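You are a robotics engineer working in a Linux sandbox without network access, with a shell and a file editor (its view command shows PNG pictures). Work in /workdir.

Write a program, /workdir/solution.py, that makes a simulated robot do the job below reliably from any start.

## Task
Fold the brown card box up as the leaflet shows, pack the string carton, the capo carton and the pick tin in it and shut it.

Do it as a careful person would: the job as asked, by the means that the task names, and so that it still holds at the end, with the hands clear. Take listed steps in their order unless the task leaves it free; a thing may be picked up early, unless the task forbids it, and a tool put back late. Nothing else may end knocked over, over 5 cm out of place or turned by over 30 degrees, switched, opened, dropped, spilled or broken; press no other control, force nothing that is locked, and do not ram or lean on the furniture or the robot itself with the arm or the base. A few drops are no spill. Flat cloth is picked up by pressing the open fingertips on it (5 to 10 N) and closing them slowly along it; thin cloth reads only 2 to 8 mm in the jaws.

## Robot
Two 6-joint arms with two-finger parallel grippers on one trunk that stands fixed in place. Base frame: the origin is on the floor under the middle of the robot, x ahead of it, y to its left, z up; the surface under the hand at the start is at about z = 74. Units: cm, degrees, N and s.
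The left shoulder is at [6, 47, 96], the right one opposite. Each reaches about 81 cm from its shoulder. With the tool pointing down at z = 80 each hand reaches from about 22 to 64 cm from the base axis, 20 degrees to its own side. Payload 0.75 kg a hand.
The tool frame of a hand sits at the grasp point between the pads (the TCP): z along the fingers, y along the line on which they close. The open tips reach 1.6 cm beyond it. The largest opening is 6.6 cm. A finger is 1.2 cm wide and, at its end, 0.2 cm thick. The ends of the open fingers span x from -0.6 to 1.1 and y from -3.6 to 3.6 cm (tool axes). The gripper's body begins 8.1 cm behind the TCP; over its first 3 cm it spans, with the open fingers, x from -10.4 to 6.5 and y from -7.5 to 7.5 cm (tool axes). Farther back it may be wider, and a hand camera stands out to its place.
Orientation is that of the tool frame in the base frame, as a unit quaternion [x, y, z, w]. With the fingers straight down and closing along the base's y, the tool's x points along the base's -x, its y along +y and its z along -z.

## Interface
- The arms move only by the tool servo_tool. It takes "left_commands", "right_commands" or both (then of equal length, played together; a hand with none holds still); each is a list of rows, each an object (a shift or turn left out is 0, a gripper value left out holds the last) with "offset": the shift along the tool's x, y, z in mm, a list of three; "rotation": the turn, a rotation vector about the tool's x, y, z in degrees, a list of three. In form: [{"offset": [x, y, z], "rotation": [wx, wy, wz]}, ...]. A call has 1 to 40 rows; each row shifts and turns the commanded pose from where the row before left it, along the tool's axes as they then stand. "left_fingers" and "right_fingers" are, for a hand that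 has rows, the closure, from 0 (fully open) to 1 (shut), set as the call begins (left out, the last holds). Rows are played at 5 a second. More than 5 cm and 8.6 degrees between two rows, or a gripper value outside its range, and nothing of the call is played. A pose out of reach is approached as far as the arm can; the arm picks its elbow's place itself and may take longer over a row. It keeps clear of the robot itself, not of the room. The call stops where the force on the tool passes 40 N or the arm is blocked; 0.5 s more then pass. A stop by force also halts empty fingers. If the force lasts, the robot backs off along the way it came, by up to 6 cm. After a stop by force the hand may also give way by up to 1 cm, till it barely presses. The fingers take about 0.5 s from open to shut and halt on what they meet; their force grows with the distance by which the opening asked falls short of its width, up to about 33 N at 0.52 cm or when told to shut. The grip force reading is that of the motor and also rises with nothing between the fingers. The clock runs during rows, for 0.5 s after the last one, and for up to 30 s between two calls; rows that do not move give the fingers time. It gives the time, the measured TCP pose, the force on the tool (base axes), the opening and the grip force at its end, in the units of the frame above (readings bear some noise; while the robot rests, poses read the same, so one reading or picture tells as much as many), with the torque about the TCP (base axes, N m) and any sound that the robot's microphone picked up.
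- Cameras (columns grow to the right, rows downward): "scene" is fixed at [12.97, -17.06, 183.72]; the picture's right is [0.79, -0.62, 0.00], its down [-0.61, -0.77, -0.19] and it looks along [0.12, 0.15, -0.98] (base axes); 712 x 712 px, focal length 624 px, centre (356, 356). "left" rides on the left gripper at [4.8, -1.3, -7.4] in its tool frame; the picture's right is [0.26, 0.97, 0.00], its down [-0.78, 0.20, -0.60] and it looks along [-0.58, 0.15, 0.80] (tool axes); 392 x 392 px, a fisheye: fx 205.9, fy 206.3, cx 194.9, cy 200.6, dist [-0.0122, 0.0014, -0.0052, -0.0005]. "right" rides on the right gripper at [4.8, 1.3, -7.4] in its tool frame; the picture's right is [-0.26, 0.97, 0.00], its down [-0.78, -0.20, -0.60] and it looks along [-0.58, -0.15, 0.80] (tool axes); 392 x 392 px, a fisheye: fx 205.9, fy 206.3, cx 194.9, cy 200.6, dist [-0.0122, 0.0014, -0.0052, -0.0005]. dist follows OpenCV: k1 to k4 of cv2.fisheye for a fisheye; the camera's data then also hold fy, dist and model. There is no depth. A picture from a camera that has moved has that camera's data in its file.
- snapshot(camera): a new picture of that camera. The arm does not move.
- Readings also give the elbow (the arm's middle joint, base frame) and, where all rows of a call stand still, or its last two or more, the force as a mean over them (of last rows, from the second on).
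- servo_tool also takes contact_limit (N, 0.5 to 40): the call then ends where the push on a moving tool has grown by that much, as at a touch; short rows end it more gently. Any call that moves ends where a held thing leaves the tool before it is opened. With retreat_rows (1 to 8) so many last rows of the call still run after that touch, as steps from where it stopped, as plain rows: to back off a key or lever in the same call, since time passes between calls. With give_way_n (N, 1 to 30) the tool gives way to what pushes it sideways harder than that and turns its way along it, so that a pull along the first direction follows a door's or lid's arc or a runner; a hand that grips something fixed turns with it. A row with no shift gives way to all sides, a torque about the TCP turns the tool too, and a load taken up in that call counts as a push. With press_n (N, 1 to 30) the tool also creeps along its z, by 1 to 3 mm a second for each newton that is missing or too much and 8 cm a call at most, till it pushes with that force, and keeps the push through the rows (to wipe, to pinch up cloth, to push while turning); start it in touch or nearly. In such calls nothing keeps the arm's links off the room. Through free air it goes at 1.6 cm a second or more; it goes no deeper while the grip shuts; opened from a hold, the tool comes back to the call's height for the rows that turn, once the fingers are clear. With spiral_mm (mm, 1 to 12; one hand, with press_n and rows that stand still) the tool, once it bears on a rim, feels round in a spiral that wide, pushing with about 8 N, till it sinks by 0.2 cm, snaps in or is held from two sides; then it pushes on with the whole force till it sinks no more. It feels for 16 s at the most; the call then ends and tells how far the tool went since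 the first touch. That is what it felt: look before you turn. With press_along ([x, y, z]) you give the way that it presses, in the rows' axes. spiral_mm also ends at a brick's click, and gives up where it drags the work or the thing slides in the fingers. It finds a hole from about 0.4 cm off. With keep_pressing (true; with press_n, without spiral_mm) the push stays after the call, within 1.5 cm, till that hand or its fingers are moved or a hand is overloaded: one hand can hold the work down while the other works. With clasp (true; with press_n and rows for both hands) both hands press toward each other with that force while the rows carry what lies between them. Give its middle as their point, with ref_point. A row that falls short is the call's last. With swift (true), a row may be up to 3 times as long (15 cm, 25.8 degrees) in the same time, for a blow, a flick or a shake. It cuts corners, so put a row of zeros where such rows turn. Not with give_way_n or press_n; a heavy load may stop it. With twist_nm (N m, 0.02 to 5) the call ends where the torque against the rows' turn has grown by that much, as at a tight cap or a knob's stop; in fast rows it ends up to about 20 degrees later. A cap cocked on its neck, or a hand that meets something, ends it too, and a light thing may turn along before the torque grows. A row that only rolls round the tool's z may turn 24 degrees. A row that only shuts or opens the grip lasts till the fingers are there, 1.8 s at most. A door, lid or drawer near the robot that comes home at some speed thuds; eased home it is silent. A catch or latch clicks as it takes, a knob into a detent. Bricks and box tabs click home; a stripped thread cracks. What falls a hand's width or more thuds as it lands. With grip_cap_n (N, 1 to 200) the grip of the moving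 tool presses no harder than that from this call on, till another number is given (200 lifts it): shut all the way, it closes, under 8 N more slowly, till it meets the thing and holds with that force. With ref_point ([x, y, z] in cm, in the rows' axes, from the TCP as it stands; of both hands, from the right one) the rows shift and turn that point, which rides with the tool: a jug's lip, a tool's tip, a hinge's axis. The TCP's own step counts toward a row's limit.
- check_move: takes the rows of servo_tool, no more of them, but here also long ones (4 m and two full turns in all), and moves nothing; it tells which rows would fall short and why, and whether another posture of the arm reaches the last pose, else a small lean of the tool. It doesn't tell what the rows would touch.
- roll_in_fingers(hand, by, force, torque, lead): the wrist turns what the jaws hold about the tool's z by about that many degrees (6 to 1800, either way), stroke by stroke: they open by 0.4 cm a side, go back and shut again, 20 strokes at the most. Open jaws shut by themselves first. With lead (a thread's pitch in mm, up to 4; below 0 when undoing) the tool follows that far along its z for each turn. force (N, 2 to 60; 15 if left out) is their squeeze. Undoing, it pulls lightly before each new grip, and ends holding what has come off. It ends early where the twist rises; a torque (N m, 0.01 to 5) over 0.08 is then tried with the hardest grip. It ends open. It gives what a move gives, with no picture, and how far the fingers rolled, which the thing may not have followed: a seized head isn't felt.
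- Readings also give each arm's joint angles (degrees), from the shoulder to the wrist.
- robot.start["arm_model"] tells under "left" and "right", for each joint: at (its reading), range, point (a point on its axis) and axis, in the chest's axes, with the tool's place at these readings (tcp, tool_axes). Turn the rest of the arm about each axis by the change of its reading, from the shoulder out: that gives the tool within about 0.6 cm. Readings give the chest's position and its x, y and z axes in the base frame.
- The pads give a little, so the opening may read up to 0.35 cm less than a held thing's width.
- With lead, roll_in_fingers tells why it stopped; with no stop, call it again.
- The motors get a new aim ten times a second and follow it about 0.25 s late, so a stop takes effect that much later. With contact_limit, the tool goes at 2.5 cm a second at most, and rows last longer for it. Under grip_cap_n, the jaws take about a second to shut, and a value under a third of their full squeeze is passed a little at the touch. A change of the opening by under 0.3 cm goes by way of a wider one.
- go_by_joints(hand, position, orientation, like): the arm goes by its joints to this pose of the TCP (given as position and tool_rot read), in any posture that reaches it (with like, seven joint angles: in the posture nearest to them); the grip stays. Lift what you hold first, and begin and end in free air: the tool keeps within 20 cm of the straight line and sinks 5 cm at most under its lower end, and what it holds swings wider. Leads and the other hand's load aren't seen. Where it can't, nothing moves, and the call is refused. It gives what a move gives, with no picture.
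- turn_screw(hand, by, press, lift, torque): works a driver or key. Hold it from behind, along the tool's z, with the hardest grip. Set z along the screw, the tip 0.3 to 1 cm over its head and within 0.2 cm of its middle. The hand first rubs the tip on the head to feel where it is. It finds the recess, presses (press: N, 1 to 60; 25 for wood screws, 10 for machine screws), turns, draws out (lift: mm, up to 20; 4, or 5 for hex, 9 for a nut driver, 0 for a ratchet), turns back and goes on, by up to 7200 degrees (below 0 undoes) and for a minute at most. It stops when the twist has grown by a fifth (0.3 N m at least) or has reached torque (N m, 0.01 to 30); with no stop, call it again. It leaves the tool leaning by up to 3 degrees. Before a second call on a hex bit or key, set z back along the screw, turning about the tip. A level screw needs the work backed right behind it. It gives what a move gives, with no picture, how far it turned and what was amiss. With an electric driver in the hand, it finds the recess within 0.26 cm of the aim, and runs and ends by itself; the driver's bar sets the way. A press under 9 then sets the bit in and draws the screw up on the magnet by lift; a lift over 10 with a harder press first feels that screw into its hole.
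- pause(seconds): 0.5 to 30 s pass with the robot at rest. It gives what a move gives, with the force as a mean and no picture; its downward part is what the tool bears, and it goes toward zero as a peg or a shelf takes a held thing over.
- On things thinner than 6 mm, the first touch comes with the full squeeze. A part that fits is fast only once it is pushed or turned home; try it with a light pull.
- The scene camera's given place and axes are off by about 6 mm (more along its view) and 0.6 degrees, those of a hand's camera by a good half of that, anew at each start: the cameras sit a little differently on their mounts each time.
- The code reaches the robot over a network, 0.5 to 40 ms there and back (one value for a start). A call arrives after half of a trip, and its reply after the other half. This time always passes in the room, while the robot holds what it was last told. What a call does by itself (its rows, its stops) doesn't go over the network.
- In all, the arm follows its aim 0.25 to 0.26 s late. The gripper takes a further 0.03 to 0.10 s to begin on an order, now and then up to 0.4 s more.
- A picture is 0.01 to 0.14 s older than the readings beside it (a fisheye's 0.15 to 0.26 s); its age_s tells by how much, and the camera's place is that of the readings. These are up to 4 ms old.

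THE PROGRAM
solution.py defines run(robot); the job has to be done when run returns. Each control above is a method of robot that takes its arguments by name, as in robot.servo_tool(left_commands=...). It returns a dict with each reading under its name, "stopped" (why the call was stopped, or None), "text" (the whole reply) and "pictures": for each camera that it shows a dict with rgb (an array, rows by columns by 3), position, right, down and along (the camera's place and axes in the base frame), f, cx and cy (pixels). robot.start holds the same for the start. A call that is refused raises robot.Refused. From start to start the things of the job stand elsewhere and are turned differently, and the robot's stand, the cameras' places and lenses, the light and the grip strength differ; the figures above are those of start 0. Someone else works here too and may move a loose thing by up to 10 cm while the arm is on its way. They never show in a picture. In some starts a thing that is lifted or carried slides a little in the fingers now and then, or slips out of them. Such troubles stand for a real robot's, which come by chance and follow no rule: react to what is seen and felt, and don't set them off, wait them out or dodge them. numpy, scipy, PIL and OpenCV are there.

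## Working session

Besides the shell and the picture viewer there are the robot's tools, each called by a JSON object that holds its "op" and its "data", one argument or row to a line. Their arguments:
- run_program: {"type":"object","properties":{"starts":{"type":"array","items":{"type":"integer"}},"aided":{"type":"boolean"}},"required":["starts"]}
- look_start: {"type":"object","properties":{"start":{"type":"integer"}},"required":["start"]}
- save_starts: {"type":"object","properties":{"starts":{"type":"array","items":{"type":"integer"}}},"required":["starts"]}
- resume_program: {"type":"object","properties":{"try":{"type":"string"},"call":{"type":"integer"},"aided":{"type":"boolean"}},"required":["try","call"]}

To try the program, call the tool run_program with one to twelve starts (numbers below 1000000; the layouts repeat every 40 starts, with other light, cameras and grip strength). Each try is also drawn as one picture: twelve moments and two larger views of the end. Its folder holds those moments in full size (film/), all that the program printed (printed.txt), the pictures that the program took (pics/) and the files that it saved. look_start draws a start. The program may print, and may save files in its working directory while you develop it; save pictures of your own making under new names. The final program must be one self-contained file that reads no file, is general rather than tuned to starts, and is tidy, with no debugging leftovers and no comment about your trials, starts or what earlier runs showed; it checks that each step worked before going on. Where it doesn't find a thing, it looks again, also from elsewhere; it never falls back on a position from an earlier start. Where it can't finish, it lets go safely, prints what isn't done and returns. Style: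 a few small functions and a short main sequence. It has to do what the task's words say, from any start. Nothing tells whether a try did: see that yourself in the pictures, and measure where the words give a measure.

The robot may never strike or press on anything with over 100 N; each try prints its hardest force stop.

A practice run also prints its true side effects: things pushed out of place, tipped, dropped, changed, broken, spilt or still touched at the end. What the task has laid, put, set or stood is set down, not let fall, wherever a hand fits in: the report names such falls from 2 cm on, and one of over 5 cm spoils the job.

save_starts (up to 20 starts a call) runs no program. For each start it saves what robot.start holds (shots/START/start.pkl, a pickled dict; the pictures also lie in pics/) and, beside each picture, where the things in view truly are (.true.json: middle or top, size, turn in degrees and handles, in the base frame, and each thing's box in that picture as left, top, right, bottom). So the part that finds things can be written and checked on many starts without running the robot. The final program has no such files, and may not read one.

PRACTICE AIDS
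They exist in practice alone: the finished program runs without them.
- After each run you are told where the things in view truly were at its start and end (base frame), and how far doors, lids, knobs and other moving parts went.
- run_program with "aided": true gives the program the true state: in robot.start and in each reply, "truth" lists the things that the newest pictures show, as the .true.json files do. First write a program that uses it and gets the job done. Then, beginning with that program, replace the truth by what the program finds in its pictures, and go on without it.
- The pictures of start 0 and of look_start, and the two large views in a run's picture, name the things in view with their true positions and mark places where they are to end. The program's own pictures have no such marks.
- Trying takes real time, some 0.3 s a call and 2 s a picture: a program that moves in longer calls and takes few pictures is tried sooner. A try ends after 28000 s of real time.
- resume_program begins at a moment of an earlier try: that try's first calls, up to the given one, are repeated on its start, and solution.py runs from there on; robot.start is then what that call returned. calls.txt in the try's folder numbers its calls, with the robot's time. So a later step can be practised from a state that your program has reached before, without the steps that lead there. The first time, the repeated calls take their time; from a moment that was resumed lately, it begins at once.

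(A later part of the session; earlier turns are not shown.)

{"op": "run_program", "data": {
  "starts": [0,19,20,22,25,28,30,32,33,34,36,38],
  "aided": true
}}

```text
start 0: the program ran to its end; ended at 1220 s after 566 calls; force stops 0; side effects: none; picture: runs/074_start0/film.png
truly, at the start (base frame, cm): brown card box middle [38.9, 8.9, 74.1], turned 173.0 degrees; string carton middle [43.3, -36.3, 74.8], turned 113.0 degrees; brown card box inside top [38.8, 8.7, 74.3], turned 173.0 degrees; capo carton middle [38.9, -47.2, 74.8], turned -163.0 degrees; pick tin middle [26.8, 33.0, 74.8], turned -159.0 degrees; brown card box lid middle [36.0, -13.0, 74.1], turned to 0.0 degrees (shut 90.0, open 0.0); brown card box right lid wing middle [24.8, -11.9, 74.1], turned to 0.0 degrees (shut 90.0, open 0.0); brown card box lid flap middle [34.7, -23.3, 74.1], turned to 0.0 degrees (shut 90.0, open 0.0); brown card box right side middle [26.6, 10.5, 74.1], turned to 0.0 degrees (shut 90.0, open 0.0); brown card box back wall middle [37.4, -2.3, 74.1], turned to -0.0 degrees (shut 90.0, open 0.0); brown card box right back ear middle [25.2, -0.7, 74.1], turned to 0.0 degrees (shut 90.0, open 0.0); brown card box left lid wing middle [47.1, -14.8, 74.1], turned to 0.0 degrees (shut 90.0, open 0.0); brown card box right front ear middle [28.1, 21.7, 74.1], turned to -0.0 degrees (shut 90.0, open 0.0); brown card box front wall middle [40.3, 20.1, 74.1], turned to -0.0 degrees (shut 90.0, open 0.0); brown card box left back ear middle [49.6, -3.8, 74.1], turned to 0.0 degrees (shut 90.0, open 0.0); brown card box wall top middle [40.7, 23.1, 74.1], turned to -0.0 degrees (shut 90.0, open 0.0)
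truly, at the end (base frame, cm): brown card box inside top [37.6, 1.4, 74.3], turned -175.0 degrees; brown card box wall top middle [36.9, 9.9, 79.5], turned to 77.8 degrees (shut 90.0, open 0.0); brown card box front wall middle [36.9, 10.2, 76.8], turned to 89.6 degrees (shut 90.0, open 0.0); brown card box inner wall middle [36.9, 9.5, 77.0], turned to 101.2 degrees (shut 90.0, open 0.0); brown card box right back ear middle [31.6, -7.3, 76.8], turned to 89.9 degrees (shut 90.0, open 0.0); brown card box back wall middle [38.3, -7.1, 76.8], turned to 87.8 degrees (shut 90.0, open 0.0); brown card box lid middle [37.7, 0.9, 79.1], turned to 94.4 degrees (shut 90.0, open 0.0); brown card box right side middle [28.0, 0.8, 76.8], turned to 89.8 degrees (shut 90.0, open 0.0); brown card box right lid wing middle [28.5, 0.4, 77.1], turned to 89.7 degrees (shut 90.0, open 0.0); brown card box left side middle [47.2, 2.4, 76.8], turned to 89.7 degrees (shut 90.0, open 0.0); leaflet middle [66.6, -8.9, 87.3], turned -91.0 degrees
truly, parts that move: brown card box lid turns from 90 (shut) to 0 (open) degrees: 0 at the start, -0.7 to 94.5 on the way, 94.4 at the end; brown card box right lid wing turns from 90 (shut) to 0 (open) degrees: 0 at the start, 0 to 163.9 on the way, 89.7 at the end; brown card box lid flap turns from 90 (shut) to 0 (open) degrees: 0 at the start, 0 to 123.7 on the way, 85.4 at the end; brown card box right side turns from 90 (shut) to 0 (open) degrees: 0 at the start, 0 to 152.6 on the way, 89.8 at the end; brown card box back wall turns from 90 (shut) to 0 (open) degrees: -0 at the start, -1.8 to 90.5 on the way, 87.8 at the end; brown card box right back ear turns from 90 (shut) to 0 (open) degrees: 0 at the start, -51.1 to 155.7 on the way,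 89.9 at the end; brown card box left lid wing turns from 90 (shut) to 0 (open) degrees: 0 at the start, 0 to 162.8 on the way, 94.4 at the end; brown card box right front ear turns from 90 (shut) to 0 (open) degrees: -0 at the start, -51.2 to 152.3 on the way, 89.6 at the end

start 19: the program ran to its end; ended at 1289 s after 612 calls; force stops 0; side effects: none; picture: runs/074_start19/film.png
truly, at the start (base frame, cm): brown card box middle [31.0, 19.1, 74.1], turned -171.0 degrees; string carton middle [35.9, -24.0, 74.8], turned 55.0 degrees; brown card box inside top [31.0, 18.9, 74.3], turned -171.0 degrees; capo carton middle [50.3, -23.6, 74.8], turned 177.0 degrees; pick tin middle [39.5, 51.8, 74.8], turned 9.0 degrees; brown card box lid middle [34.4, -2.8, 74.1], turned to 0.0 degrees (shut 90.0, open 0.0); brown card box lid flap middle [36.0, -13.0, 74.1], turned to 0.0 degrees (shut 90.0, open 0.0); brown card box right lid wing middle [23.3, -4.9, 74.1], turned to 0.0 degrees (shut 90.0, open 0.0); brown card box left lid wing middle [45.6, -1.4, 74.1], turned to 0.0 degrees (shut 90.0, open 0.0); brown card box back wall middle [32.8, 7.9, 74.1], turned to -0.0 degrees (shut 90.0, open 0.0); brown card box right back ear middle [20.6, 6.1, 74.1], turned to 0.0 degrees (shut 90.0, open 0.0); brown card box left back ear middle [44.9, 9.9, 74.1], turned to 0.0 degrees (shut 90.0, open 0.0); brown card box front wall middle [29.3, 30.3, 74.1], turned to -0.0 degrees (shut 90.0, open 0.0); brown card box left side middle [43.2, 21.0, 74.1], turned to 0.0 degrees (shut 90.0, open 0.0); brown card box left front ear middle [41.4, 32.1, 74.1], turned to -0.0 degrees (shut 90.0, open 0.0); leaflet middle [61.0, 8.1, 87.3], turned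 -94.0 degrees
truly, at the end (base frame, cm): brown card box middle [38.6, 1.9, 74.1], turned -175.0 degrees; brown card box inside top [38.6, 1.7, 74.3], turned -175.0 degrees; brown card box wall top middle [37.8, 10.2, 79.5], turned to 78.8 degrees (shut 90.0, open 0.0); brown card box front wall middle [37.8, 10.5, 76.8], turned to 89.6 degrees (shut 90.0, open 0.0); brown card box inner wall middle [37.9, 9.8, 77.0], turned to 100.3 degrees (shut 90.0, open 0.0); brown card box right back ear middle [32.7, -7.1, 76.8], turned to 90.0 degrees (shut 90.0, open 0.0); brown card box back wall middle [39.4, -6.9, 76.8], turned to 87.8 degrees (shut 90.0, open 0.0); brown card box lid middle [38.7, 1.2, 79.2], turned to 94.0 degrees (shut 90.0, open 0.0); brown card box right side middle [29.0, 1.0, 76.8], turned to 89.7 degrees (shut 90.0, open 0.0); brown card box right lid wing middle [29.5, 0.6, 77.1], turned to 90.3 degrees (shut 90.0, open 0.0); brown card box left side middle [48.2, 2.8, 76.8], turned to 89.7 degrees (shut 90.0, open 0.0); leaflet middle [61.2, 7.9, 87.3], turned -94.0 degrees
truly, parts that move: brown card box lid turns from 90 (shut) to 0 (open) degrees: 0 at the start, -0.7 to 94.1 on the way, 94 at the end; brown card box lid flap turns from 90 (shut) to 0 (open) degrees: 0 at the start, 0 to 125 on the way, 85.8 at the end; brown card box right lid wing turns from 90 (shut) to 0 (open) degrees: 0 at the start, 0 to 161.9 on the way, 90.3 at the end; brown card box left lid wing turns from 90 (shut) to 0 (open) degrees: 0 at the start, 0 to 164.2 on the way, 96.8 at the end; brown card box back wall turns from 90 (shut) to 0 (open) degrees: -0 at the start, -1.8 to 90.5 on the way, 87.8 at the end; brown card box right back ear turns from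 90 (shut) to 0 (open) degrees: 0 at the start, -34.5 to 156.4 on the way, 90 at the end; brown card box left back ear turns from 90 (shut) to 0 (open) degrees: 0 at the start, -28.5 to 152.8 on the way, 89.5 at the end; brown card box front wall turns from 90 (shut) to 0 (open) degrees: -0 at the start, -1 to 90.5 on the way, 89.6 at the end

start 20: the program ran to its end; ended at 1312 s after 594 calls; force stops 0; side effects: none; picture: runs/074_start20/film.png
truly, at the start (base frame, cm): brown card box middle [43.5, -0.5, 74.1], turned 174.0 degrees; string carton middle [27.5, -39.1, 74.8], turned 154.0 degrees; brown card box inside top [43.5, -0.7, 74.3], turned 174.0 degrees; capo carton middle [45.3, -47.3, 74.8], turned -65.0 degrees; pick tin middle [44.2, 38.2, 74.8], turned -92.0 degrees; brown card box right side middle [31.2, 0.8, 74.1], turned to 0.0 degrees (shut 90.0, open 0.0); brown card box right front ear middle [32.4, 11.9, 74.1], turned to -0.0 degrees (shut 90.0, open 0.0); brown card box front wall middle [44.6, 10.8, 74.1], turned to -0.0 degrees (shut 90.0, open 0.0); brown card box right lid wing middle [30.0, -21.7, 74.1], turned to 0.0 degrees (shut 90.0, open 0.0); brown card box wall top middle [44.9, 13.7, 74.1], turned to -0.0 degrees (shut 90.0, open 0.0); brown card box right back ear middle [30.1, -10.4, 74.1], turned to 0.0 degrees (shut 90.0, open 0.0); brown card box inner wall middle [45.2, 16.7, 74.1], turned to -0.0 degrees (shut 90.0, open 0.0); brown card box lid middle [41.2, -22.5, 74.1], turned to 0.0 degrees (shut 90.0, open 0.0); brown card box back wall middle [42.3, -11.8, 74.1], turned to -0.0 degrees (shut 90.0, open 0.0); brown card box lid flap middle [40.2, -32.8, 74.1], turned to 0.0 degrees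 (shut 90.0, open 0.0); brown card box left side middle [55.7, -1.8, 74.1], turned to 0.0 degrees (shut 90.0, open 0.0)
truly, at the end (base frame, cm): brown card box middle [38.5, 2.4, 74.1], turned -175.0 degrees; brown card box inside top [38.5, 2.2, 74.3], turned -175.0 degrees; brown card box wall top middle [37.7, 10.7, 79.5], turned to 78.2 degrees (shut 90.0, open 0.0); brown card box front wall middle [37.7, 11.0, 76.8], turned to 89.6 degrees (shut 90.0, open 0.0); brown card box inner wall middle [37.8, 10.3, 77.0], turned to 100.8 degrees (shut 90.0, open 0.0); brown card box lid flap middle [37.8, 9.8, 77.0], turned to 86.7 degrees (shut 90.0, open 0.0); brown card box right back ear middle [32.6, -6.6, 76.8], turned to 89.5 degrees (shut 90.0, open 0.0); brown card box back wall middle [39.4, -6.4, 76.8], turned to 87.7 degrees (shut 90.0, open 0.0); brown card box lid middle [38.6, 1.6, 79.3], turned to 93.1 degrees (shut 90.0, open 0.0); brown card box right lid wing middle [29.4, 1.1, 77.3], turned to 90.1 degrees (shut 90.0, open 0.0); brown card box right side middle [28.9, 1.4, 76.8], turned to 89.6 degrees (shut 90.0, open 0.0); brown card box left side middle [48.2, 3.3, 76.8], turned to 89.5 degrees (shut 90.0, open 0.0)
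truly, parts that move: brown card box right side turns from 90 (shut) to 0 (open) degrees: 0 at the start, 0 to 147.6 on the way, 89.6 at the end; brown card box right front ear turns from 90 (shut) to 0 (open) degrees: -0 at the start, -30.9 to 152.1 on the way, 89.6 at the end; brown card box front wall turns from 90 (shut) to 0 (open) degrees: -0 at the start, -2.4 to 90.5 on the way, 89.6 at the end; brown card box right lid wing turns from 90 (shut) to 0 (open) degrees: 0 at the start, 0 to 164.4 on the way, 90.1 at the end; brown card box wall top turns from 90 (shut) to 0 (open) degrees: -0 at the start, -0.4 to 80.4 on the way, 78.2 at the end; brown card box right back ear turns from 90 (shut) to 0 (open) degrees: 0 at the start, -30.8 to 156 on the way, 89.5 at the end; brown card box inner wall turns from 90 (shut) to 0 (open) degrees: -0 at the start, -0 to 127.5 on the way, 100.8 at the end; brown card box lid turns from 90 (shut) to 0 (open) degrees: 0 at the start, -0.8 to 93.1 on the way, 93.1 at the end

start 22: the program ran to its end; ended at 621 s after 315 calls; force stops 0; side effects: none; picture: runs/074_start22/film.png
truly, at the start (base frame, cm): brown card box middle [36.0, -4.5, 74.1], turned 143.0 degrees; string carton middle [40.4, -41.7, 74.8], turned -69.0 degrees; brown card box inside top [35.9, -4.6, 74.3], turned 143.0 degrees; capo carton middle [54.6, -21.8, 74.8], turned 167.0 degrees; pick tin middle [36.2, 32.9, 74.8], turned -113.0 degrees; brown card box inner wall middle [46.4, 9.3, 74.1], turned to -0.0 degrees (shut 90.0, open 0.0); brown card box right front ear middle [33.0, 11.9, 74.1], turned to -0.0 degrees (shut 90.0, open 0.0); brown card box wall top middle [44.6, 7.0, 74.1], turned to -0.0 degrees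 (shut 90.0, open 0.0); brown card box front wall middle [42.8, 4.6, 74.1], turned to -0.0 degrees (shut 90.0, open 0.0); brown card box right side middle [26.2, 2.9, 74.1], turned to 0.0 degrees (shut 90.0, open 0.0); brown card box left lid wing middle [31.5, -29.2, 74.1], turned to 0.0 degrees (shut 90.0, open 0.0); brown card box left back ear middle [39.1, -20.9, 74.1], turned to 0.0 degrees (shut 90.0, open 0.0); brown card box left front ear middle [52.6, -2.9, 74.1], turned to -0.0 degrees (shut 90.0, open 0.0); brown card box lid middle [22.7, -22.1, 74.1], turned to -0.0 degrees (shut 90.0, open 0.0); brown card box back wall middle [29.2, -13.5, 74.1], turned to -0.0 degrees (shut 90.0, open 0.0); brown card box left side middle [45.8, -11.9, 74.1], turned to 0.0 degrees (shut 90.0, open 0.0)
truly, at the end (base frame, cm): brown card box middle [39.6, 0.7, 74.2], turned 172.0 degrees; string carton middle [40.4, -41.7, 74.8], turned -69.0 degrees; brown card box inside top [39.6, 0.5, 74.3], turned 172.0 degrees; capo carton middle [55.4, -41.9, 74.8], turned -91.0 degrees; pick tin middle [36.2, 32.9, 74.8], turned -113.0 degrees; brown card box lid flap middle [35.3, -31.5, 74.2], turned to 0.6 degrees (shut 90.0, open 0.0); brown card box lid middle [36.7, -21.2, 74.1], turned to 0.0 degrees (shut 90.0, open 0.0); brown card box right front ear middle [33.8, 11.6, 76.8], turned to 54.6 degrees (shut 90.0, open 0.0); brown card box right lid wing middle [25.5, -20.1, 74.2], turned to 0.4 degrees (shut 90.0, open 0.0); brown card box inner wall middle [41.9, 17.8, 74.2], turned to 0.1 degrees (shut 90.0, open 0.0); brown card box wall top middle [41.6, 14.9, 74.2], turned to 0.7 degrees (shut 90.0, open 0.0); brown card box right back ear middle [27.0, -8.4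, 76.8], turned to -35.2 degrees (shut 90.0, open 0.0); brown card box front wall middle [41.2, 11.9, 74.2], turned to 0.4 degrees (shut 90.0, open 0.0); brown card box left lid wing middle [47.8, -23.1, 74.2], turned to 0.4 degrees (shut 90.0, open 0.0); brown card box back wall middle [38.1, -10.5, 74.2], turned to -0.0 degrees (shut 90.0, open 0.0); brown card box left back ear middle [48.5, -11.8, 76.8], turned to -11.7 degrees (shut 90.0, open 0.0)
truly, parts that move: brown card box inner wall turns from 90 (shut) to 0 (open) degrees: -0 at the start, -0 to 0.1 on the way, 0.1 at the end; brown card box right front ear turns from 90 (shut) to 0 (open) degrees: -0 at the start, -66.6 to 94.1 on the way, 54.6 at the end; brown card box wall top turns from 90 (shut) to 0 (open) degrees: -0 at the start, -0.1 to 0.8 on the way, 0.7 at the end; brown card box front wall turns from 90 (shut) to 0 (open) degrees: -0 at the start, -0 to 0.5 on the way, 0.4 at the end; brown card box right side turns from 90 (shut) to 0 (open) degrees: 0 at the start, 0 to 157 on the way, 89.6 at the end; brown card box left lid wing turns from 90 (shut) to 0 (open) degrees: 0 at the start, 0 to 0.4 on the way, 0.4 at the end; brown card box left back ear turns from 90 (shut) to 0 (open) degrees: 0 at the start, -28.2 to 0.1 on the way, -11.7 at the end; brown card box left front ear turns from 90 (shut) to 0 (open) degrees: -0 at the start, -28.3 to 151.9 on the way, 89.2 at the end

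start 25: the program ran to its end; ended at 1313 s after 591 calls; force stops 0; side effects: none; picture: runs/074_start25/film.png
truly, at the start (base frame, cm): brown card box middle [33.7, 2.7, 74.1], turned -3.0 degrees; string carton middle [33.0, -28.5, 74.8], turned -39.0 degrees; brown card box inside top [33.7, 2.8, 74.3], turned -3.0 degrees; capo carton middle [52.5, -23.6, 74.8], turned -113.0 degrees; pick tin middle [29.6, 43.8, 74.8], turned 123.0 degrees; brown card box wall top middle [32.9, -11.6, 74.1], turned to -0.0 degrees (shut 90.0, open 0.0); brown card box inner wall middle [32.7, -14.6, 74.1], turned to -0.0 degrees (shut 90.0, open 0.0); brown card box front wall middle [33.0, -8.6, 74.1], turned to -0.0 degrees (shut 90.0, open 0.0); brown card box back wall middle [34.4, 14.0, 74.1], turned to -0.0 degrees (shut 90.0, open 0.0); brown card box right front ear middle [45.3, -9.3, 74.1], turned to -0.0 degrees (shut 90.0, open 0.0); brown card box left front ear middle [20.8, -7.9, 74.1], turned to -0.0 degrees (shut 90.0, open 0.0); brown card box left back ear middle [22.1, 14.6, 74.1], turned to 0.0 degrees (shut 90.0, open 0.0); brown card box lid middle [35.0, 24.8, 74.1], turned to 0.0 degrees (shut 90.0, open 0.0); brown card box right back ear middle [46.6, 13.2, 74.1], turned to 0.0 degrees (shut 90.0, open 0.0); brown card box left side middle [21.4, 3.4, 74.1], turned to 0.0 degrees (shut 90.0, open 0.0); brown card box right side middle [46.0, 1.9, 74.1], turned to 0.0 degrees (shut 90.0, open 0.0)
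truly, at the end (base frame, cm): brown card box middle [37.5, -1.4, 74.1], turned -6.0 degrees; string carton middle [33.9, -2.7, 75.1], turned 84.0 degrees; brown card box inside top [37.6, -1.2, 74.3], turned -6.0 degrees; capo carton middle [41.0, -4.3, 75.1], turned 84.0 degrees; pick tin middle [40.3, 3.3, 75.1], turned 26.0 degrees; brown card box wall top middle [36.7, -9.7, 79.5], turned to 79.5 degrees (shut 90.0, open 0.0); brown card box left front ear middle [30.0, -9.0, 76.8], turned to 89.6 degrees (shut 90.0, open 0.0); brown card box front wall middle [36.6, -10.0, 76.8], turned to 89.6 degrees (shut 90.0, open 0.0); brown card box inner wall middle [36.7, -9.3, 77.0], turned to 99.6 degrees (shut 90.0, open 0.0); brown card box left back ear middle [31.7, 7.6, 76.8], turned to 89.9 degrees (shut 90.0, open 0.0); brown card box lid flap middle [36.8, -8.9, 76.7], turned to 85.6 degrees (shut 90.0, open 0.0); brown card box back wall middle [38.4, 7.3, 76.8], turned to 87.8 degrees (shut 90.0, open 0.0); brown card box lid middle [37.6, -0.7, 79.2], turned to 94.2 degrees (shut 90.0, open 0.0); brown card box right back ear middle [45.1, 6.2, 76.8], turned to 89.5 degrees (shut 90.0, open 0.0); brown card box left lid wing middle [28.4, 0.0, 77.1], turned to 90.3 degrees (shut 90.0, open 0.0); brown card box left side middle [27.9, -0.4, 76.8], turned to 89.7 degrees (shut 90.0, open 0.0)
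truly, parts that move: brown card box wall top turns from 90 (shut) to 0 (open) degrees: -0 at the start, -0.3 to 81.4 on the way, 79.5 at the end; brown card box inner wall turns from 90 (shut) to 0 (open) degrees: -0 at the start, -0 to 127.7 on the way, 99.6 at the end; brown card box front wall turns from 90 (shut) to 0 (open) degrees: -0 at the start, -0.8 to 90.5 on the way, 89.6 at the end; brown card box back wall turns from 90 (shut) to 0 (open) degrees: -0 at the start, -1.9 to 90.5 on the way, 87.8 at the end; brown card box right front ear turns from 90 (shut) to 0 (open) degrees: -0 at the start, -28.3 to 152.6 on the way, 89.6 at the end; brown card box left front ear turns from 90 (shut) to 0 (open) degrees: -0 at the start, -36.5 to 151.9 on the way, 89.6 at the end; brown card box left back ear turns from 90 (shut) to 0 (open) degrees: 0 at the start, -36.4 to 155.9 on the way, 89.9 at the end; brown card box lid turns from 90 (shut) to 0 (open) degrees: 0 at the start, -0.6 to 94.2 on the way, 94.2 at the end

start 28: the program ran to its end; ended at 1382 s after 664 calls; force stops 0; side effects: string carton was let fall 2 cm into its place; picture: runs/074_start28/film.png
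truly, at the start (base frame, cm): brown card box middle [37.8, 8.9, 74.1], turned 143.0 degrees; string carton middle [46.0, -31.4, 74.8], turned -127.0 degrees; brown card box inside top [37.7, 8.8, 74.3], turned 143.0 degrees; capo carton middle [50.9, -19.6, 74.8], turned -134.0 degrees; pick tin middle [39.6, 38.3, 74.8], turned 106.0 degrees; brown card box front wall middle [44.6, 18.0, 74.1], turned to -0.0 degrees (shut 90.0, open 0.0); brown card box wall top middle [46.3, 20.4, 74.1], turned to -0.0 degrees (shut 90.0, open 0.0); brown card box left lid wing middle [33.4, -15.8, 74.1], turned to 0.0 degrees (shut 90.0, open 0.0); brown card box right front ear middle [34.7, 25.3, 74.1], turned to -0.0 degrees (shut 90.0, open 0.0); brown card box right side middle [27.9, 16.3, 74.1], turned to 0.0 degrees (shut 90.0, open 0.0); brown card box inner wall middle [48.1, 22.7, 74.1], turned to -0.0 degrees (shut 90.0, open 0.0); brown card box left back ear middle [40.9, -7.5, 74.1], turned to 0.0 degrees (shut 90.0, open 0.0); brown card box lid middle [24.6, -8.8, 74.1], turned to 0.0 degrees (shut 90.0, open 0.0); brown card box back wall middle [31.0, -0.2, 74.1], turned to -0.0 degrees (shut 90.0, open 0.0); brown card box left front ear middle [54.4, 10.6, 74.1], turned to -0.0 degrees (shut 90.0, open 0.0); brown card box left side middle [47.7, 1.6, 74.1], turned to -0.0 degrees (shut 90.0, open 0.0)
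truly, at the end (base frame, cm): brown card box middle [37.6, 2.1, 74.1], turned -173.0 degrees; brown card box inside top [37.6, 1.9, 74.3], turned -173.0 degrees; brown card box wall top middle [36.6, 10.4, 79.5], turned to 77.8 degrees (shut 90.0, open 0.0); brown card box front wall middle [36.6, 10.7, 76.8], turned to 89.6 degrees (shut 90.0, open 0.0); brown card box inner wall middle [36.6, 10.0, 77.0], turned to 101.3 degrees (shut 90.0, open 0.0); brown card box lid flap middle [36.7, 9.5, 76.8], turned to 85.9 degrees (shut 90.0, open 0.0); brown card box right back ear middle [32.0, -7.0, 76.8], turned to 89.8 degrees (shut 90.0, open 0.0); brown card box back wall middle [38.7, -6.6, 76.8], turned to 87.7 degrees (shut 90.0, open 0.0); brown card box lid middle [37.7, 1.4, 79.2], turned to 93.9 degrees (shut 90.0, open 0.0); brown card box right side middle [28.0, 0.9, 76.8], turned to 89.6 degrees (shut 90.0, open 0.0); brown card box right lid wing middle [28.5, 0.5, 77.1], turned to 90.0 degrees (shut 90.0, open 0.0); brown card box left side middle [47.2, 3.3, 76.8], turned to 89.6 degrees (shut 90.0, open 0.0)
truly, parts that move: brown card box front wall turns from 90 (shut) to 0 (open) degrees: -0 at the start, -0.3 to 90.5 on the way, 89.6 at the end; brown card box wall top turns from 90 (shut) to 0 (open) degrees: -0 at the start, -1 to 80.1 on the way, 77.8 at the end; brown card box left lid wing turns from 90 (shut) to 0 (open) degrees: 0 at the start, 0 to 164.8 on the way, 97.4 at the end; brown card box right front ear turns from 90 (shut) to 0 (open) degrees: -0 at the start, -29.8 to 150.9 on the way, 89.6 at the end; brown card box right side turns from 90 (shut) to 0 (open) degrees: 0 at the start, 0 to 147.4 on the way, 89.6 at the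 end; brown card box inner wall turns from 90 (shut) to 0 (open) degrees: -0 at the start, -0.2 to 131.5 on the way, 101.3 at the end; brown card box left back ear turns from 90 (shut) to 0 (open) degrees: 0 at the start, -30.9 to 156.2 on the way, 89.5 at the end; brown card box lid turns from 90 (shut) to 0 (open) degrees: 0 at the start, -0.5 to 94.1 on the way, 93.9 at the end

start 30: the program ran to its end; ended at 1207 s after 560 calls; force stops 0; side effects: none; picture: runs/074_start30/film.png
truly, at the start (base frame, cm): brown card box middle [31.6, 2.0, 74.1], turned 174.0 degrees; string carton middle [30.4, -41.1, 74.8], turned 41.0 degrees; brown card box inside top [31.6, 1.8, 74.3], turned 174.0 degrees; capo carton middle [46.0, -41.9, 74.8], turned 105.0 degrees; pick tin middle [25.0, 30.9, 74.8], turned -95.0 degrees; brown card box front wall middle [32.7, 13.3, 74.1], turned to -0.0 degrees (shut 90.0, open 0.0); brown card box wall top middle [33.0, 16.2, 74.1], turned to -0.0 degrees (shut 90.0, open 0.0); brown card box left lid wing middle [40.5, -21.5, 74.1], turned to 0.0 degrees (shut 90.0, open 0.0); brown card box inner wall middle [33.4, 19.1, 74.1], turned to -0.0 degrees (shut 90.0, open 0.0); brown card box left front ear middle [45.0, 11.9, 74.1], turned to -0.0 degrees (shut 90.0, open 0.0); brown card box left side middle [43.8, 0.7, 74.1], turned to 0.0 degrees (shut 90.0, open 0.0); brown card box right front ear middle [20.5, 14.4, 74.1], turned to -0.0 degrees (shut 90.0, open 0.0); brown card box right side middle [19.3, 3.3, 74.1], turned to 0.0 degrees (shut 90.0, open 0.0); leaflet middle [64.6, -12.3, 87.3], turned -88.0 degrees; brown card box lid flap middle [28.2, -30.3, 74.1], turned to 0.0 degrees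 (shut 90.0, open 0.0); brown card box back wall middle [30.4, -9.3, 74.1], turned to -0.0 degrees (shut 90.0, open 0.0)
truly, at the end (base frame, cm): brown card box middle [37.9, 1.2, 74.1], turned -174.0 degrees; brown card box inside top [37.9, 1.0, 74.3], turned -174.0 degrees; brown card box wall top middle [37.1, 9.5, 79.5], turned to 79.0 degrees (shut 90.0, open 0.0); brown card box front wall middle [37.1, 9.9, 76.8], turned to 89.6 degrees (shut 90.0, open 0.0); brown card box right back ear middle [32.1, -7.8, 76.8], turned to 89.5 degrees (shut 90.0, open 0.0); brown card box inner wall middle [37.1, 9.1, 77.0], turned to 100.1 degrees (shut 90.0, open 0.0); brown card box lid flap middle [37.2, 8.7, 77.2], turned to 87.2 degrees (shut 90.0, open 0.0); brown card box back wall middle [38.8, -7.5, 76.8], turned to 87.6 degrees (shut 90.0, open 0.0); brown card box lid middle [38.0, 0.5, 79.4], turned to 92.6 degrees (shut 90.0, open 0.0); brown card box right lid wing middle [28.8, -0.1, 77.4], turned to 90.6 degrees (shut 90.0, open 0.0); brown card box right side middle [28.3, 0.2, 76.8], turned to 89.5 degrees (shut 90.0, open 0.0); brown card box left side middle [47.6, 2.2, 76.8], turned to 89.5 degrees (shut 90.0, open 0.0); leaflet middle [64.6, -12.3, 87.3], turned -88.0 degrees
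truly, parts that move: brown card box front wall turns from 90 (shut) to 0 (open) degrees: -0 at the start, -0.3 to 90.5 on the way, 89.6 at the end; brown card box wall top turns from 90 (shut) to 0 (open) degrees: -0 at the start, -1.2 to 80.7 on the way, 79 at the end; brown card box left lid wing turns from 90 (shut) to 0 (open) degrees: 0 at the start, 0 to 162.5 on the way, 95.9 at the end; brown card box inner wall turns from 90 (shut) to 0 (open) degrees: -0 at the start, -0.3 to 129 on the way, 100.1 at the end; brown card box left front ear turns from 90 (shut) to 0 (open) degrees: -0 at the start, -28.4 to 152 on the way, 90.8 at the end; brown card box left side turns from 90 (shut) to 0 (open) degrees: 0 at the start, 0 to 147.1 on the way, 89.5 at the end; brown card box right front ear turns from 90 (shut) to 0 (open) degrees: -0 at the start, -33.4 to 152 on the way, 89.6 at the end; brown card box right side turns from 90 (shut) to 0 (open) degrees: 0 at the start, 0 to 148.2 on the way, 89.5 at the end

start 32: the program ran to its end; ended at 1301 s after 606 calls; force stops 0; side effects: none; picture: runs/074_start32/film.png
truly, at the start (base frame, cm): brown card box middle [35.5, 6.3, 74.1], turned 168.0 degrees; string carton middle [36.6, -40.9, 74.8], turned -72.0 degrees; brown card box inside top [35.5, 6.1, 74.3], turned 168.0 degrees; capo carton middle [50.9, -27.3, 74.8], turned -43.0 degrees; pick tin middle [30.6, 34.7, 74.8], turned -61.0 degrees; brown card box front wall middle [37.8, 17.4, 74.1], turned to -0.0 degrees (shut 90.0, open 0.0); brown card box right side middle [23.5, 8.8, 74.1], turned to 0.0 degrees (shut 90.0, open 0.0); brown card box wall top middle [38.4, 20.3, 74.1], turned to -0.0 degrees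 (shut 90.0, open 0.0); brown card box right front ear middle [25.8, 19.8, 74.1], turned to -0.0 degrees (shut 90.0, open 0.0); brown card box back wall middle [33.2, -4.8, 74.1], turned to -0.0 degrees (shut 90.0, open 0.0); brown card box left side middle [47.6, 3.8, 74.1], turned to 0.0 degrees (shut 90.0, open 0.0); brown card box inner wall middle [39.0, 23.2, 74.1], turned to -0.0 degrees (shut 90.0, open 0.0); brown card box lid middle [31.0, -15.4, 74.1], turned to 0.0 degrees (shut 90.0, open 0.0); brown card box left front ear middle [49.8, 14.8, 74.1], turned to -0.0 degrees (shut 90.0, open 0.0); brown card box right lid wing middle [19.9, -13.5, 74.1], turned to 0.0 degrees (shut 90.0, open 0.0); brown card box right back ear middle [21.2, -2.3, 74.1], turned to 0.0 degrees (shut 90.0, open 0.0)
truly, at the end (base frame, cm): brown card box middle [38.8, 2.2, 74.1], turned -174.0 degrees; brown card box inside top [38.9, 2.0, 74.3], turned -174.0 degrees; brown card box wall top middle [37.9, 10.5, 79.5], turned to 80.2 degrees (shut 90.0, open 0.0); brown card box front wall middle [37.9, 10.8, 76.8], turned to 89.6 degrees (shut 90.0, open 0.0); brown card box inner wall middle [38.0, 10.1, 77.0], turned to 98.9 degrees (shut 90.0, open 0.0); brown card box lid flap middle [38.0, 9.6, 76.9], turned to 86.3 degrees (shut 90.0, open 0.0); brown card box right back ear middle [33.0, -6.8, 76.8], turned to 89.9 degrees (shut 90.0, open 0.0); brown card box back wall middle [39.8, -6.5, 76.8], turned to 87.7 degrees (shut 90.0, open 0.0); brown card box lid middle [38.9, 1.5, 79.3], turned to 93.5 degrees (shut 90.0, open 0.0); brown card box right lid wing middle [29.7, 0.8, 77.2], turned to 90.2 degrees (shut 90.0, open 0.0); brown card box right side middle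 [29.2, 1.1, 76.8], turned to 89.6 degrees (shut 90.0, open 0.0); brown card box left side middle [48.4, 3.2, 76.8], turned to 89.6 degrees (shut 90.0, open 0.0)
truly, parts that move: brown card box front wall turns from 90 (shut) to 0 (open) degrees: -0 at the start, -2.8 to 90.5 on the way, 89.6 at the end; brown card box right side turns from 90 (shut) to 0 (open) degrees: 0 at the start, 0 to 145.6 on the way, 89.6 at the end; brown card box wall top turns from 90 (shut) to 0 (open) degrees: -0 at the start, -0.1 to 81.9 on the way, 80.2 at the end; brown card box right front ear turns from 90 (shut) to 0 (open) degrees: -0 at the start, -25.8 to 151.9 on the way, 89.6 at the end; brown card box back wall turns from 90 (shut) to 0 (open) degrees: -0 at the start, -1.8 to 90.5 on the way, 87.7 at the end; brown card box left side turns from 90 (shut) to 0 (open) degrees: 0 at the start, 0 to 147.5 on the way, 89.6 at the end; brown card box inner wall turns from 90 (shut) to 0 (open) degrees: -0 at the start, -0 to 127.1 on the way, 98.9 at the end; brown card box lid turns from 90 (shut) to 0 (open) degrees: 0 at the start, -0.7 to 93.5 on the way, 93.5 at the end

start 33: the program ran to its end; ended at 1254 s after 569 calls; force stops 0; side effects: none; picture: runs/074_start33/film.png
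truly, at the start (base frame, cm): brown card box middle [42.9, 5.6, 74.1], turned 142.0 degrees; string carton middle [42.5, -31.8, 74.8], turned 144.0 degrees; brown card box inside top [42.8, 5.5, 74.3], turned 142.0 degrees; capo carton middle [33.1, -39.9, 74.8], turned -98.0 degrees; pick tin middle [51.2, 41.5, 74.8], turned -78.0 degrees; brown card box left lid wing middle [37.7, -19.0, 74.1], turned to 0.0 degrees (shut 90.0, open 0.0); brown card box right side middle [33.2, 13.3, 74.1], turned to 0.0 degrees (shut 90.0, open 0.0); brown card box left back ear middle [45.5, -10.8, 74.1], turned to 0.0 degrees (shut 90.0, open 0.0); brown card box right back ear middle [26.2, 4.5, 74.1], turned to 0.0 degrees (shut 90.0, open 0.0); brown card box lid middle [29.1, -11.7, 74.1], turned to 0.0 degrees (shut 90.0, open 0.0); brown card box right front ear middle [40.2, 22.1, 74.1], turned to -0.0 degrees (shut 90.0, open 0.0); brown card box lid flap middle [22.7, -19.8, 74.1], turned to 0.0 degrees (shut 90.0, open 0.0); brown card box back wall middle [35.8, -3.2, 74.1], turned to -0.0 degrees (shut 90.0, open 0.0); brown card box front wall middle [49.9, 14.5, 74.1], turned to -0.0 degrees (shut 90.0, open 0.0); brown card box wall top middle [51.8, 16.9, 74.1], turned to -0.0 degrees (shut 90.0, open 0.0); brown card box right lid wing middle [20.1, -4.9, 74.1], turned to 0.0 degrees (shut 90.0, open 0.0)
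truly, at the end (base frame, cm): brown card box middle [38.1, 1.5, 74.1], turned -174.0 degrees; brown card box inside top [38.1, 1.4, 74.3], turned -174.0 degrees; brown card box wall top middle [37.2, 9.9, 79.5], turned to 78.7 degrees (shut 90.0, open 0.0); brown card box front wall middle [37.2, 10.2, 76.8], turned to 89.6 degrees (shut 90.0, open 0.0); brown card box inner wall middle [37.2, 9.5, 77.0], turned to 100.3 degrees (shut 90.0, open 0.0); brown card box lid flap middle [37.3, 9.0, 76.9], turned to 86.2 degrees (shut 90.0, open 0.0); brown card box right back ear middle [32.2, -7.4, 76.8], turned to 89.7 degrees (shut 90.0, open 0.0); brown card box back wall middle [38.9, -7.2, 76.8], turned to 87.7 degrees (shut 90.0, open 0.0); brown card box lid middle [38.1, 0.8, 79.3], turned to 93.6 degrees (shut 90.0, open 0.0); brown card box right side middle [28.4, 0.6, 76.8], turned to 89.8 degrees (shut 90.0, open 0.0); brown card box right lid wing middle [28.9, 0.2, 77.2], turned to 90.0 degrees (shut 90.0, open 0.0); brown card box left side middle [47.7, 2.5, 76.8], turned to 89.7 degrees (shut 90.0, open 0.0)
truly, parts that move: brown card box left lid wing turns from 90 (shut) to 0 (open) degrees: 0 at the start, 0 to 161.9 on the way, 93.8 at the end; brown card box right side turns from 90 (shut) to 0 (open) degrees: 0 at the start, 0 to 153.3 on the way, 89.8 at the end; brown card box left back ear turns from 90 (shut) to 0 (open) degrees: 0 at the start, -34.1 to 154 on the way, 89.5 at the end; brown card box right back ear turns from 90 (shut) to 0 (open) degrees: 0 at the start, -53.7 to 155.8 on the way, 89.7 at the end; brown card box lid turns from 90 (shut) to 0 (open) degrees: 0 at the start, -0.2 to 94.3 on the way, 93.6 at the end;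 brown card box right front ear turns from 90 (shut) to 0 (open) degrees: -0 at the start, -53.7 to 150.9 on the way, 89.6 at the end; brown card box lid flap turns from 90 (shut) to 0 (open) degrees: 0 at the start, 0 to 121.5 on the way, 86.2 at the end; brown card box back wall turns from 90 (shut) to 0 (open) degrees: -0 at the start, -1.8 to 90.6 on the way, 87.7 at the end

start 34: the program ran to its end; ended at 608 s after 321 calls; force stops 0; side effects: none; picture: runs/074_start34/film.png
truly, at the start (base frame, cm): brown card box middle [45.8, 1.0, 74.1], turned 158.0 degrees; string carton middle [44.8, -37.2, 74.8], turned 16.0 degrees; brown card box inside top [45.8, 0.8, 74.3], turned 158.0 degrees; capo carton middle [37.6, -51.5, 74.8], turned 73.0 degrees; pick tin middle [35.6, 36.2, 74.8], turned 34.0 degrees; brown card box left lid wing middle [47.9, -24.0, 74.1], turned to 0.0 degrees (shut 90.0, open 0.0); brown card box lid middle [37.6, -19.5, 74.1], turned to 0.0 degrees (shut 90.0, open 0.0); brown card box lid flap middle [33.7, -29.1, 74.1], turned to 0.0 degrees (shut 90.0, open 0.0); brown card box right side middle [34.4, 5.6, 74.1], turned to 0.0 degrees (shut 90.0, open 0.0); brown card box right front ear middle [38.6, 16.0, 74.1], turned to -0.0 degrees (shut 90.0, open 0.0); brown card box left back ear middle [53.0, -14.0, 74.1], turned to 0.0 degrees (shut 90.0, open 0.0); brown card box back wall middle [41.6, -9.5, 74.1], turned to -0.0 degrees (shut 90.0, open 0.0); brown card box right back ear middle [30.2, -4.8, 74.1], turned to 0.0 degrees (shut 90.0, open 0.0); brown card box right lid wing middle [27.0, -15.6, 74.1], turned to 0.0 degrees (shut 90.0, open 0.0); brown card box front wall middle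 [50.1, 11.5, 74.1], turned to -0.0 degrees (shut 90.0, open 0.0); brown card box wall top middle [51.2, 14.3, 74.1], turned to -0.0 degrees (shut 90.0, open 0.0)
truly, at the end (base frame, cm): brown card box middle [39.4, 1.2, 74.2], turned 172.0 degrees; string carton middle [43.0, -41.1, 74.8], turned 0.0 degrees; brown card box inside top [39.3, 1.1, 74.3], turned 172.0 degrees; capo carton middle [37.6, -51.5, 74.8], turned 73.0 degrees; pick tin middle [35.6, 36.2, 74.8], turned 34.0 degrees; brown card box lid flap middle [34.9, -30.9, 74.2], turned to 0.1 degrees (shut 90.0, open 0.0); brown card box lid middle [36.3, -20.7, 74.1], turned to 0.0 degrees (shut 90.0, open 0.0); brown card box right front ear middle [33.3, 12.2, 77.0], turned to 54.6 degrees (shut 90.0, open 0.0); brown card box right lid wing middle [25.1, -19.5, 74.2], turned to 0.3 degrees (shut 90.0, open 0.0); brown card box inner wall middle [41.7, 18.3, 74.2], turned to 0.0 degrees (shut 90.0, open 0.0); brown card box wall top middle [41.3, 15.4, 74.2], turned to 0.0 degrees (shut 90.0, open 0.0); brown card box right back ear middle [27.1, -8.3, 76.7], turned to -19.4 degrees (shut 90.0, open 0.0); brown card box front wall middle [40.9, 12.5, 74.1], turned to -0.0 degrees (shut 90.0, open 0.0); brown card box left lid wing middle [47.4, -22.5, 74.2], turned to 0.2 degrees (shut 90.0, open 0.0); brown card box back wall middle [37.8, -10.0, 74.2], turned to -0.0 degrees (shut 90.0, open 0.0); brown card box left back ear middle [48.2, -11.3, 76.8], turned to -12.4 degrees (shut 90.0, open 0.0)
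truly, parts that move: brown card box left lid wing turns from 90 (shut) to 0 (open) degrees: 0 at the start, 0 to 0.2 on the way, 0.2 at the end; brown card box lid turns from 90 (shut) to 0 (open) degrees: 0 at the start, -0.1 to 0.7 on the way, 0 at the end; brown card box lid flap turns from 90 (shut) to 0 (open) degrees: 0 at the start, 0 to 0.1 on the way, 0.1 at the end; brown card box right side turns from 90 (shut) to 0 (open) degrees: 0 at the start, 0 to 150.3 on the way, 85.9 at the end; brown card box right front ear turns from 90 (shut) to 0 (open) degrees: -0 at the start, -42.3 to 94.1 on the way, 54.6 at the end; brown card box left back ear turns from 90 (shut) to 0 (open) degrees: 0 at the start, -29.4 to 0.3 on the way, -12.4 at the end; brown card box back wall turns from 90 (shut) to 0 (open) degrees: -0 at the start, -0.2 to 0.6 on the way, -0 at the end; brown card box right back ear turns from 90 (shut) to 0 (open) degrees: 0 at the start, -42.2 to 0.1 on the way, -19.4 at the end

start 36: the program ran to its end; ended at 1388 s after 654 calls; force stops 0; side effects: none; picture: runs/074_start36/film.png
truly, at the start (base frame, cm): brown card box middle [31.9, 3.0, 74.1], turned -166.0 degrees; string carton middle [59.7, -32.6, 74.8], turned 167.0 degrees; brown card box inside top [32.0, 2.9, 74.3], turned -166.0 degrees; capo carton middle [42.4, -39.0, 74.8], turned 48.0 degrees; pick tin middle [32.0, 32.2, 74.8], turned 147.0 degrees; brown card box lid middle [37.3, -18.4, 74.1], turned to 0.0 degrees (shut 90.0, open 0.0); brown card box lid flap middle [39.7, -28.5, 74.1], turned to 0.0 degrees (shut 90.0, open 0.0); brown card box right lid wing middle [26.4, -21.5, 74.1], turned to 0.0 degrees (shut 90.0, open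 0.0); brown card box back wall middle [34.7, -8.0, 74.1], turned to -0.0 degrees (shut 90.0, open 0.0); brown card box left lid wing middle [48.3, -16.1, 74.1], turned to 0.0 degrees (shut 90.0, open 0.0); brown card box front wall middle [29.2, 14.0, 74.1], turned to -0.0 degrees (shut 90.0, open 0.0); brown card box wall top middle [28.5, 16.9, 74.1], turned to -0.0 degrees (shut 90.0, open 0.0); brown card box right back ear middle [22.7, -10.8, 74.1], turned to 0.0 degrees (shut 90.0, open 0.0); brown card box left front ear middle [41.2, 16.9, 74.1], turned to -0.0 degrees (shut 90.0, open 0.0); brown card box inner wall middle [27.8, 19.8, 74.1], turned to -0.0 degrees (shut 90.0, open 0.0); brown card box left side middle [43.9, 6.0, 74.1], turned to 0.0 degrees (shut 90.0, open 0.0)
truly, at the end (base frame, cm): brown card box inside top [38.4, 0.9, 74.3], turned -175.0 degrees; brown card box wall top middle [37.7, 9.4, 79.5], turned to 81.9 degrees (shut 90.0, open 0.0); brown card box front wall middle [37.6, 9.7, 76.8], turned to 89.5 degrees (shut 90.0, open 0.0); brown card box right back ear middle [32.4, -7.8, 76.8], turned to 89.8 degrees (shut 90.0, open 0.0); brown card box inner wall middle [37.7, 9.0, 76.9], turned to 97.2 degrees (shut 90.0, open 0.0); brown card box back wall middle [39.1, -7.6, 76.8], turned to 87.8 degrees (shut 90.0, open 0.0); brown card box lid middle [38.4, 0.4, 79.1], turned to 94.5 degrees (shut 90.0, open 0.0); brown card box right lid wing middle [29.3, -0.1, 77.0], turned to 90.3 degrees (shut 90.0, open 0.0); brown card box right side middle [28.8, 0.3, 76.8], turned to 89.7 degrees (shut 90.0, open 0.0); brown card box left side middle [48.0, 1.9, 76.8], turned to 89.7 degrees (shut 90.0, open 0.0)
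truly, parts that move: brown card box lid turns from 90 (shut) to 0 (open) degrees: 0 at the start, -1 to 94.6 on the way, 94.5 at the end; brown card box lid flap turns from 90 (shut) to 0 (open) degrees: 0 at the start, 0 to 122 on the way, 85.3 at the end; brown card box right lid wing turns from 90 (shut) to 0 (open) degrees: 0 at the start, 0 to 160.2 on the way, 90.3 at the end; brown card box back wall turns from 90 (shut) to 0 (open) degrees: -0 at the start, -2 to 90.5 on the way, 87.8 at the end; brown card box left lid wing turns from 90 (shut) to 0 (open) degrees: 0 at the start, 0 to 162 on the way, 94.5 at the end; brown card box front wall turns from 90 (shut) to 0 (open) degrees: -0 at the start, -2.4 to 90.5 on the way, 89.5 at the end; brown card box wall top turns from 90 (shut) to 0 (open) degrees: -0 at the start, -1 to 83.8 on the way, 81.9 at the end; brown card box right back ear turns from 90 (shut) to 0 (open) degrees: 0 at the start, -42.1 to 155.8 on the way, 89.8 at the end

start 38: the program ran to its end; ended at 1271 s after 582 calls; force stops 0; side effects: none; picture: runs/074_start38/film.png
truly, at the start (base frame, cm): brown card box middle [43.3, -4.1, 74.1], turned 160.0 degrees; string carton middle [35.8, -46.1, 74.8], turned 26.0 degrees; brown card box inside top [43.2, -4.2, 74.3], turned 160.0 degrees; capo carton middle [61.1, -33.5, 74.8], turned -148.0 degrees; pick tin middle [55.9, 41.8, 74.8], turned -23.0 degrees; brown card box lid middle [35.9, -24.9, 74.1], turned to 0.0 degrees (shut 90.0, open 0.0); brown card box right lid wing middle [25.1, -21.4, 74.1], turned to 0.0 degrees (shut 90.0, open 0.0); brown card box lid flap middle [32.4, -34.6, 74.1], turned to 0.0 degrees (shut 90.0, open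 0.0); brown card box back wall middle [39.5, -14.7, 74.1], turned to -0.0 degrees (shut 90.0, open 0.0); brown card box left lid wing middle [46.4, -29.0, 74.1], turned to 0.0 degrees (shut 90.0, open 0.0); brown card box right back ear middle [27.9, -10.5, 74.1], turned to 0.0 degrees (shut 90.0, open 0.0); brown card box left back ear middle [51.1, -18.8, 74.1], turned to 0.0 degrees (shut 90.0, open 0.0); brown card box right front ear middle [35.5, 10.7, 74.1], turned to -0.0 degrees (shut 90.0, open 0.0); brown card box right side middle [31.7, 0.1, 74.1], turned to 0.0 degrees (shut 90.0, open 0.0); brown card box front wall middle [47.1, 6.6, 74.1], turned to -0.0 degrees (shut 90.0, open 0.0); brown card box left side middle [54.9, -8.2, 74.1], turned to 0.0 degrees (shut 90.0, open 0.0)
truly, at the end (base frame, cm): brown card box middle [37.7, 1.3, 74.1], turned -174.0 degrees; brown card box inside top [37.8, 1.1, 74.3], turned -174.0 degrees; brown card box wall top middle [36.8, 9.6, 79.5], turned to 76.9 degrees (shut 90.0, open 0.0); brown card box front wall middle [36.8, 9.9, 76.8], turned to 89.6 degrees (shut 90.0, open 0.0); brown card box inner wall middle [36.9, 9.2, 77.0], turned to 102.2 degrees (shut 90.0, open 0.0); brown card box right back ear middle [32.0, -7.7, 76.8], turned to 89.5 degrees (shut 90.0, open 0.0); brown card box back wall middle [38.7, -7.4, 76.8], turned to 87.8 degrees (shut 90.0, open 0.0); brown card box lid middle [37.8, 0.6, 79.1], turned to 94.5 degrees (shut 90.0, open 0.0); brown card box right lid wing middle [28.7, -0.1, 77.1], turned to 90.6 degrees (shut 90.0, open 0.0); brown card box right side middle [28.2, 0.3, 76.8], turned to 90.0 degrees (shut 90.0, open 0.0); brown card box left side middle [47.3,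 2.3, 76.8], turned to 90.3 degrees (shut 90.0, open 0.0)
truly, parts that move: brown card box lid turns from 90 (shut) to 0 (open) degrees: 0 at the start, -0.8 to 94.6 on the way, 94.5 at the end; brown card box right lid wing turns from 90 (shut) to 0 (open) degrees: 0 at the start, 0 to 160.6 on the way, 90.6 at the end; brown card box lid flap turns from 90 (shut) to 0 (open) degrees: 0 at the start, 0 to 124.2 on the way, 85.4 at the end; brown card box back wall turns from 90 (shut) to 0 (open) degrees: -0 at the start, -1.7 to 90.5 on the way, 87.8 at the end; brown card box left lid wing turns from 90 (shut) to 0 (open) degrees: 0 at the start, 0 to 164.8 on the way, 92.6 at the end; brown card box right back ear turns from 90 (shut) to 0 (open) degrees: 0 at the start, -42.3 to 155.8 on the way, 89.5 at the end; brown card box left back ear turns from 90 (shut) to 0 (open) degrees: 0 at the start, -56.1 to 154.2 on the way, 89.5 at the end; brown card box right front ear turns from 90 (shut) to 0 (open) degrees: -0 at the start, -42.3 to 151.6 on the way, 89.6 at the end
```

```bash
cd /workdir && ./S 074
```

```text
== runs/074_start0 clicks:1 stri(3.3,2.5,75.2)t1 capo(-3.8,2.7,75.2) pick(-2.3,-4.7,75.2) 
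== runs/074_start19 clicks:1 stri(3.6,2.4,75.1) capo(-3.6,2.9,75.1) pick(-2.6,-4.2,75.1) 
  SNAG 71 Slip('stopped in row 18 (right hand): the held thing left the tool; the commanded pose is now the measured one') ['make_room:930', 'put:878', 'travel:310']
  SNAG 93 Slip('stopped in row 11 (right hand): the held thing left the tool; the commanded pose is now the measured one') ['make_room:930', 'put:878', 'travel:310']
== runs/074_start20 clicks:1 stri(3.3,2.6,75.3)t1 capo(-3.9,3.1,75.3)t1 pick(-2.2,-4.6,75.2) 
== runs/074_start22 clicks:0 stri(-6.7,41.9,74.8) capo(-21.6,40.0,74.9)t1 pick(7.8,-31.4,74.8) 
  SNAG 204 Snag("the near front ear isn't in the jaws") ['fold_ears:1109', 'turn_ear:1092', 'card_held:1083']
  SNAG 227 Snag("the near front ear isn't in the jaws") ['fold_ears:1109', 'turn_ear:1090', 'card_held:1083']
  SNAG 251 Snag("the near front ear isn't in the jaws") ['fold_ears:1109', 'turn_ear:1090', 'card_held:1083']
  SNAG 275 Snag("the near front ear isn't in the jaws") ['fold_ears:1109', 'turn_ear:1090', 'card_held:1083']
  SNAG 301 Snag("the near front ear isn't in the jaws") ['fold_ears:1109', 'turn_ear:1090', 'card_held:1083']
UNFINISHED the near front ear isn't in the jaws
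== runs/074_start25 clicks:1 stri(-3.5,-1.9,75.2) capo(3.8,-2.6,75.2) pick(2.2,4.9,75.3)t1 
== runs/074_start28 clicks:1 stri(3.6,3.1,75.1) capo(-3.7,2.9,75.2) pick(-2.3,-4.7,75.2)t1 
  SNAG 83 Snag("the box isn't seen") ['fold_up:1047', 'shift_box:805', 'slide_box:792']
  SNAG 476 Slip('stopped in row 10 (right hand): the held thing left the tool; the commanded pose is now the measured one') ['pack:948', 'travel:310', 'move:289']
  SNAG 498 Slip('stopped in row 8 (right hand): the held thing left the tool; the commanded pose is now the measured one') ['pack:948', 'travel:310', 'move:289']
  SNAG 518 Slip('stopped in row 16 (right hand): the held thing left the tool; the commanded pose is now the measured one') ['pack:948', 'travel:310', 'move:289']
  SNAG 557 Slip('stopped in row 8 (right hand): the held thing left the tool; the commanded pose is now the measured one') ['pack:948', 'travel:310', 'move:289']
== runs/074_start30 clicks:1 stri(3.8,2.4,75.2) capo(-3.3,3.0,75.2) pick(-2.5,-4.6,75.3)t1 
== runs/074_start32 clicks:1 stri(3.5,2.6,75.2) capo(-3.6,2.9,75.2)t1 pick(-2.6,-4.7,75.1) 
  SNAG 479 Snag("the string carton isn't in the hand") ['pack:947', '__enter__:141', 'carrying:894']
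== runs/074_start33 clicks:1 stri(3.8,2.7,75.2)t1 capo(-3.7,2.9,75.3)t1 pick(-2.4,-4.6,75.2)t1 
== runs/074_start34 clicks:0 stri(-9.5,41.4,74.9) capo(-5.6,52.4,74.8) pick(8.6,-34.1,74.8) 
  SNAG 210 Snag("the near front ear isn't in the jaws") ['fold_ears:1109', 'turn_ear:1092', 'card_held:1083']
  SNAG 233 Snag("the near front ear isn't in the jaws") ['fold_ears:1109', 'turn_ear:1090', 'card_held:1083']
  SNAG 259 Snag("the near front ear isn't in the jaws") ['fold_ears:1109', 'turn_ear:1090', 'card_held:1083']
  SNAG 283 Snag("the near front ear isn't in the jaws") ['fold_ears:1109', 'turn_ear:1090', 'card_held:1083']
  SNAG 307 Snag("the near front ear isn't in the jaws") ['fold_ears:1109', 'turn_ear:1090', 'card_held:1083']
UNFINISHED the near front ear isn't in the jaws
== runs/074_start36 clicks:1 stri(3.9,2.9,75.3)t1 capo(-3.9,3.2,75.2)t1 pick(-2.3,-4.7,75.1) 
  SNAG 458 Snag("the near wing can't be lifted") ['fold_up:1051', 'prise:1012']
== runs/074_start38 clicks:1 stri(3.5,2.5,75.1) capo(-3.8,3.0,75.1) pick(-2.4,-4.6,75.2)t1 
```

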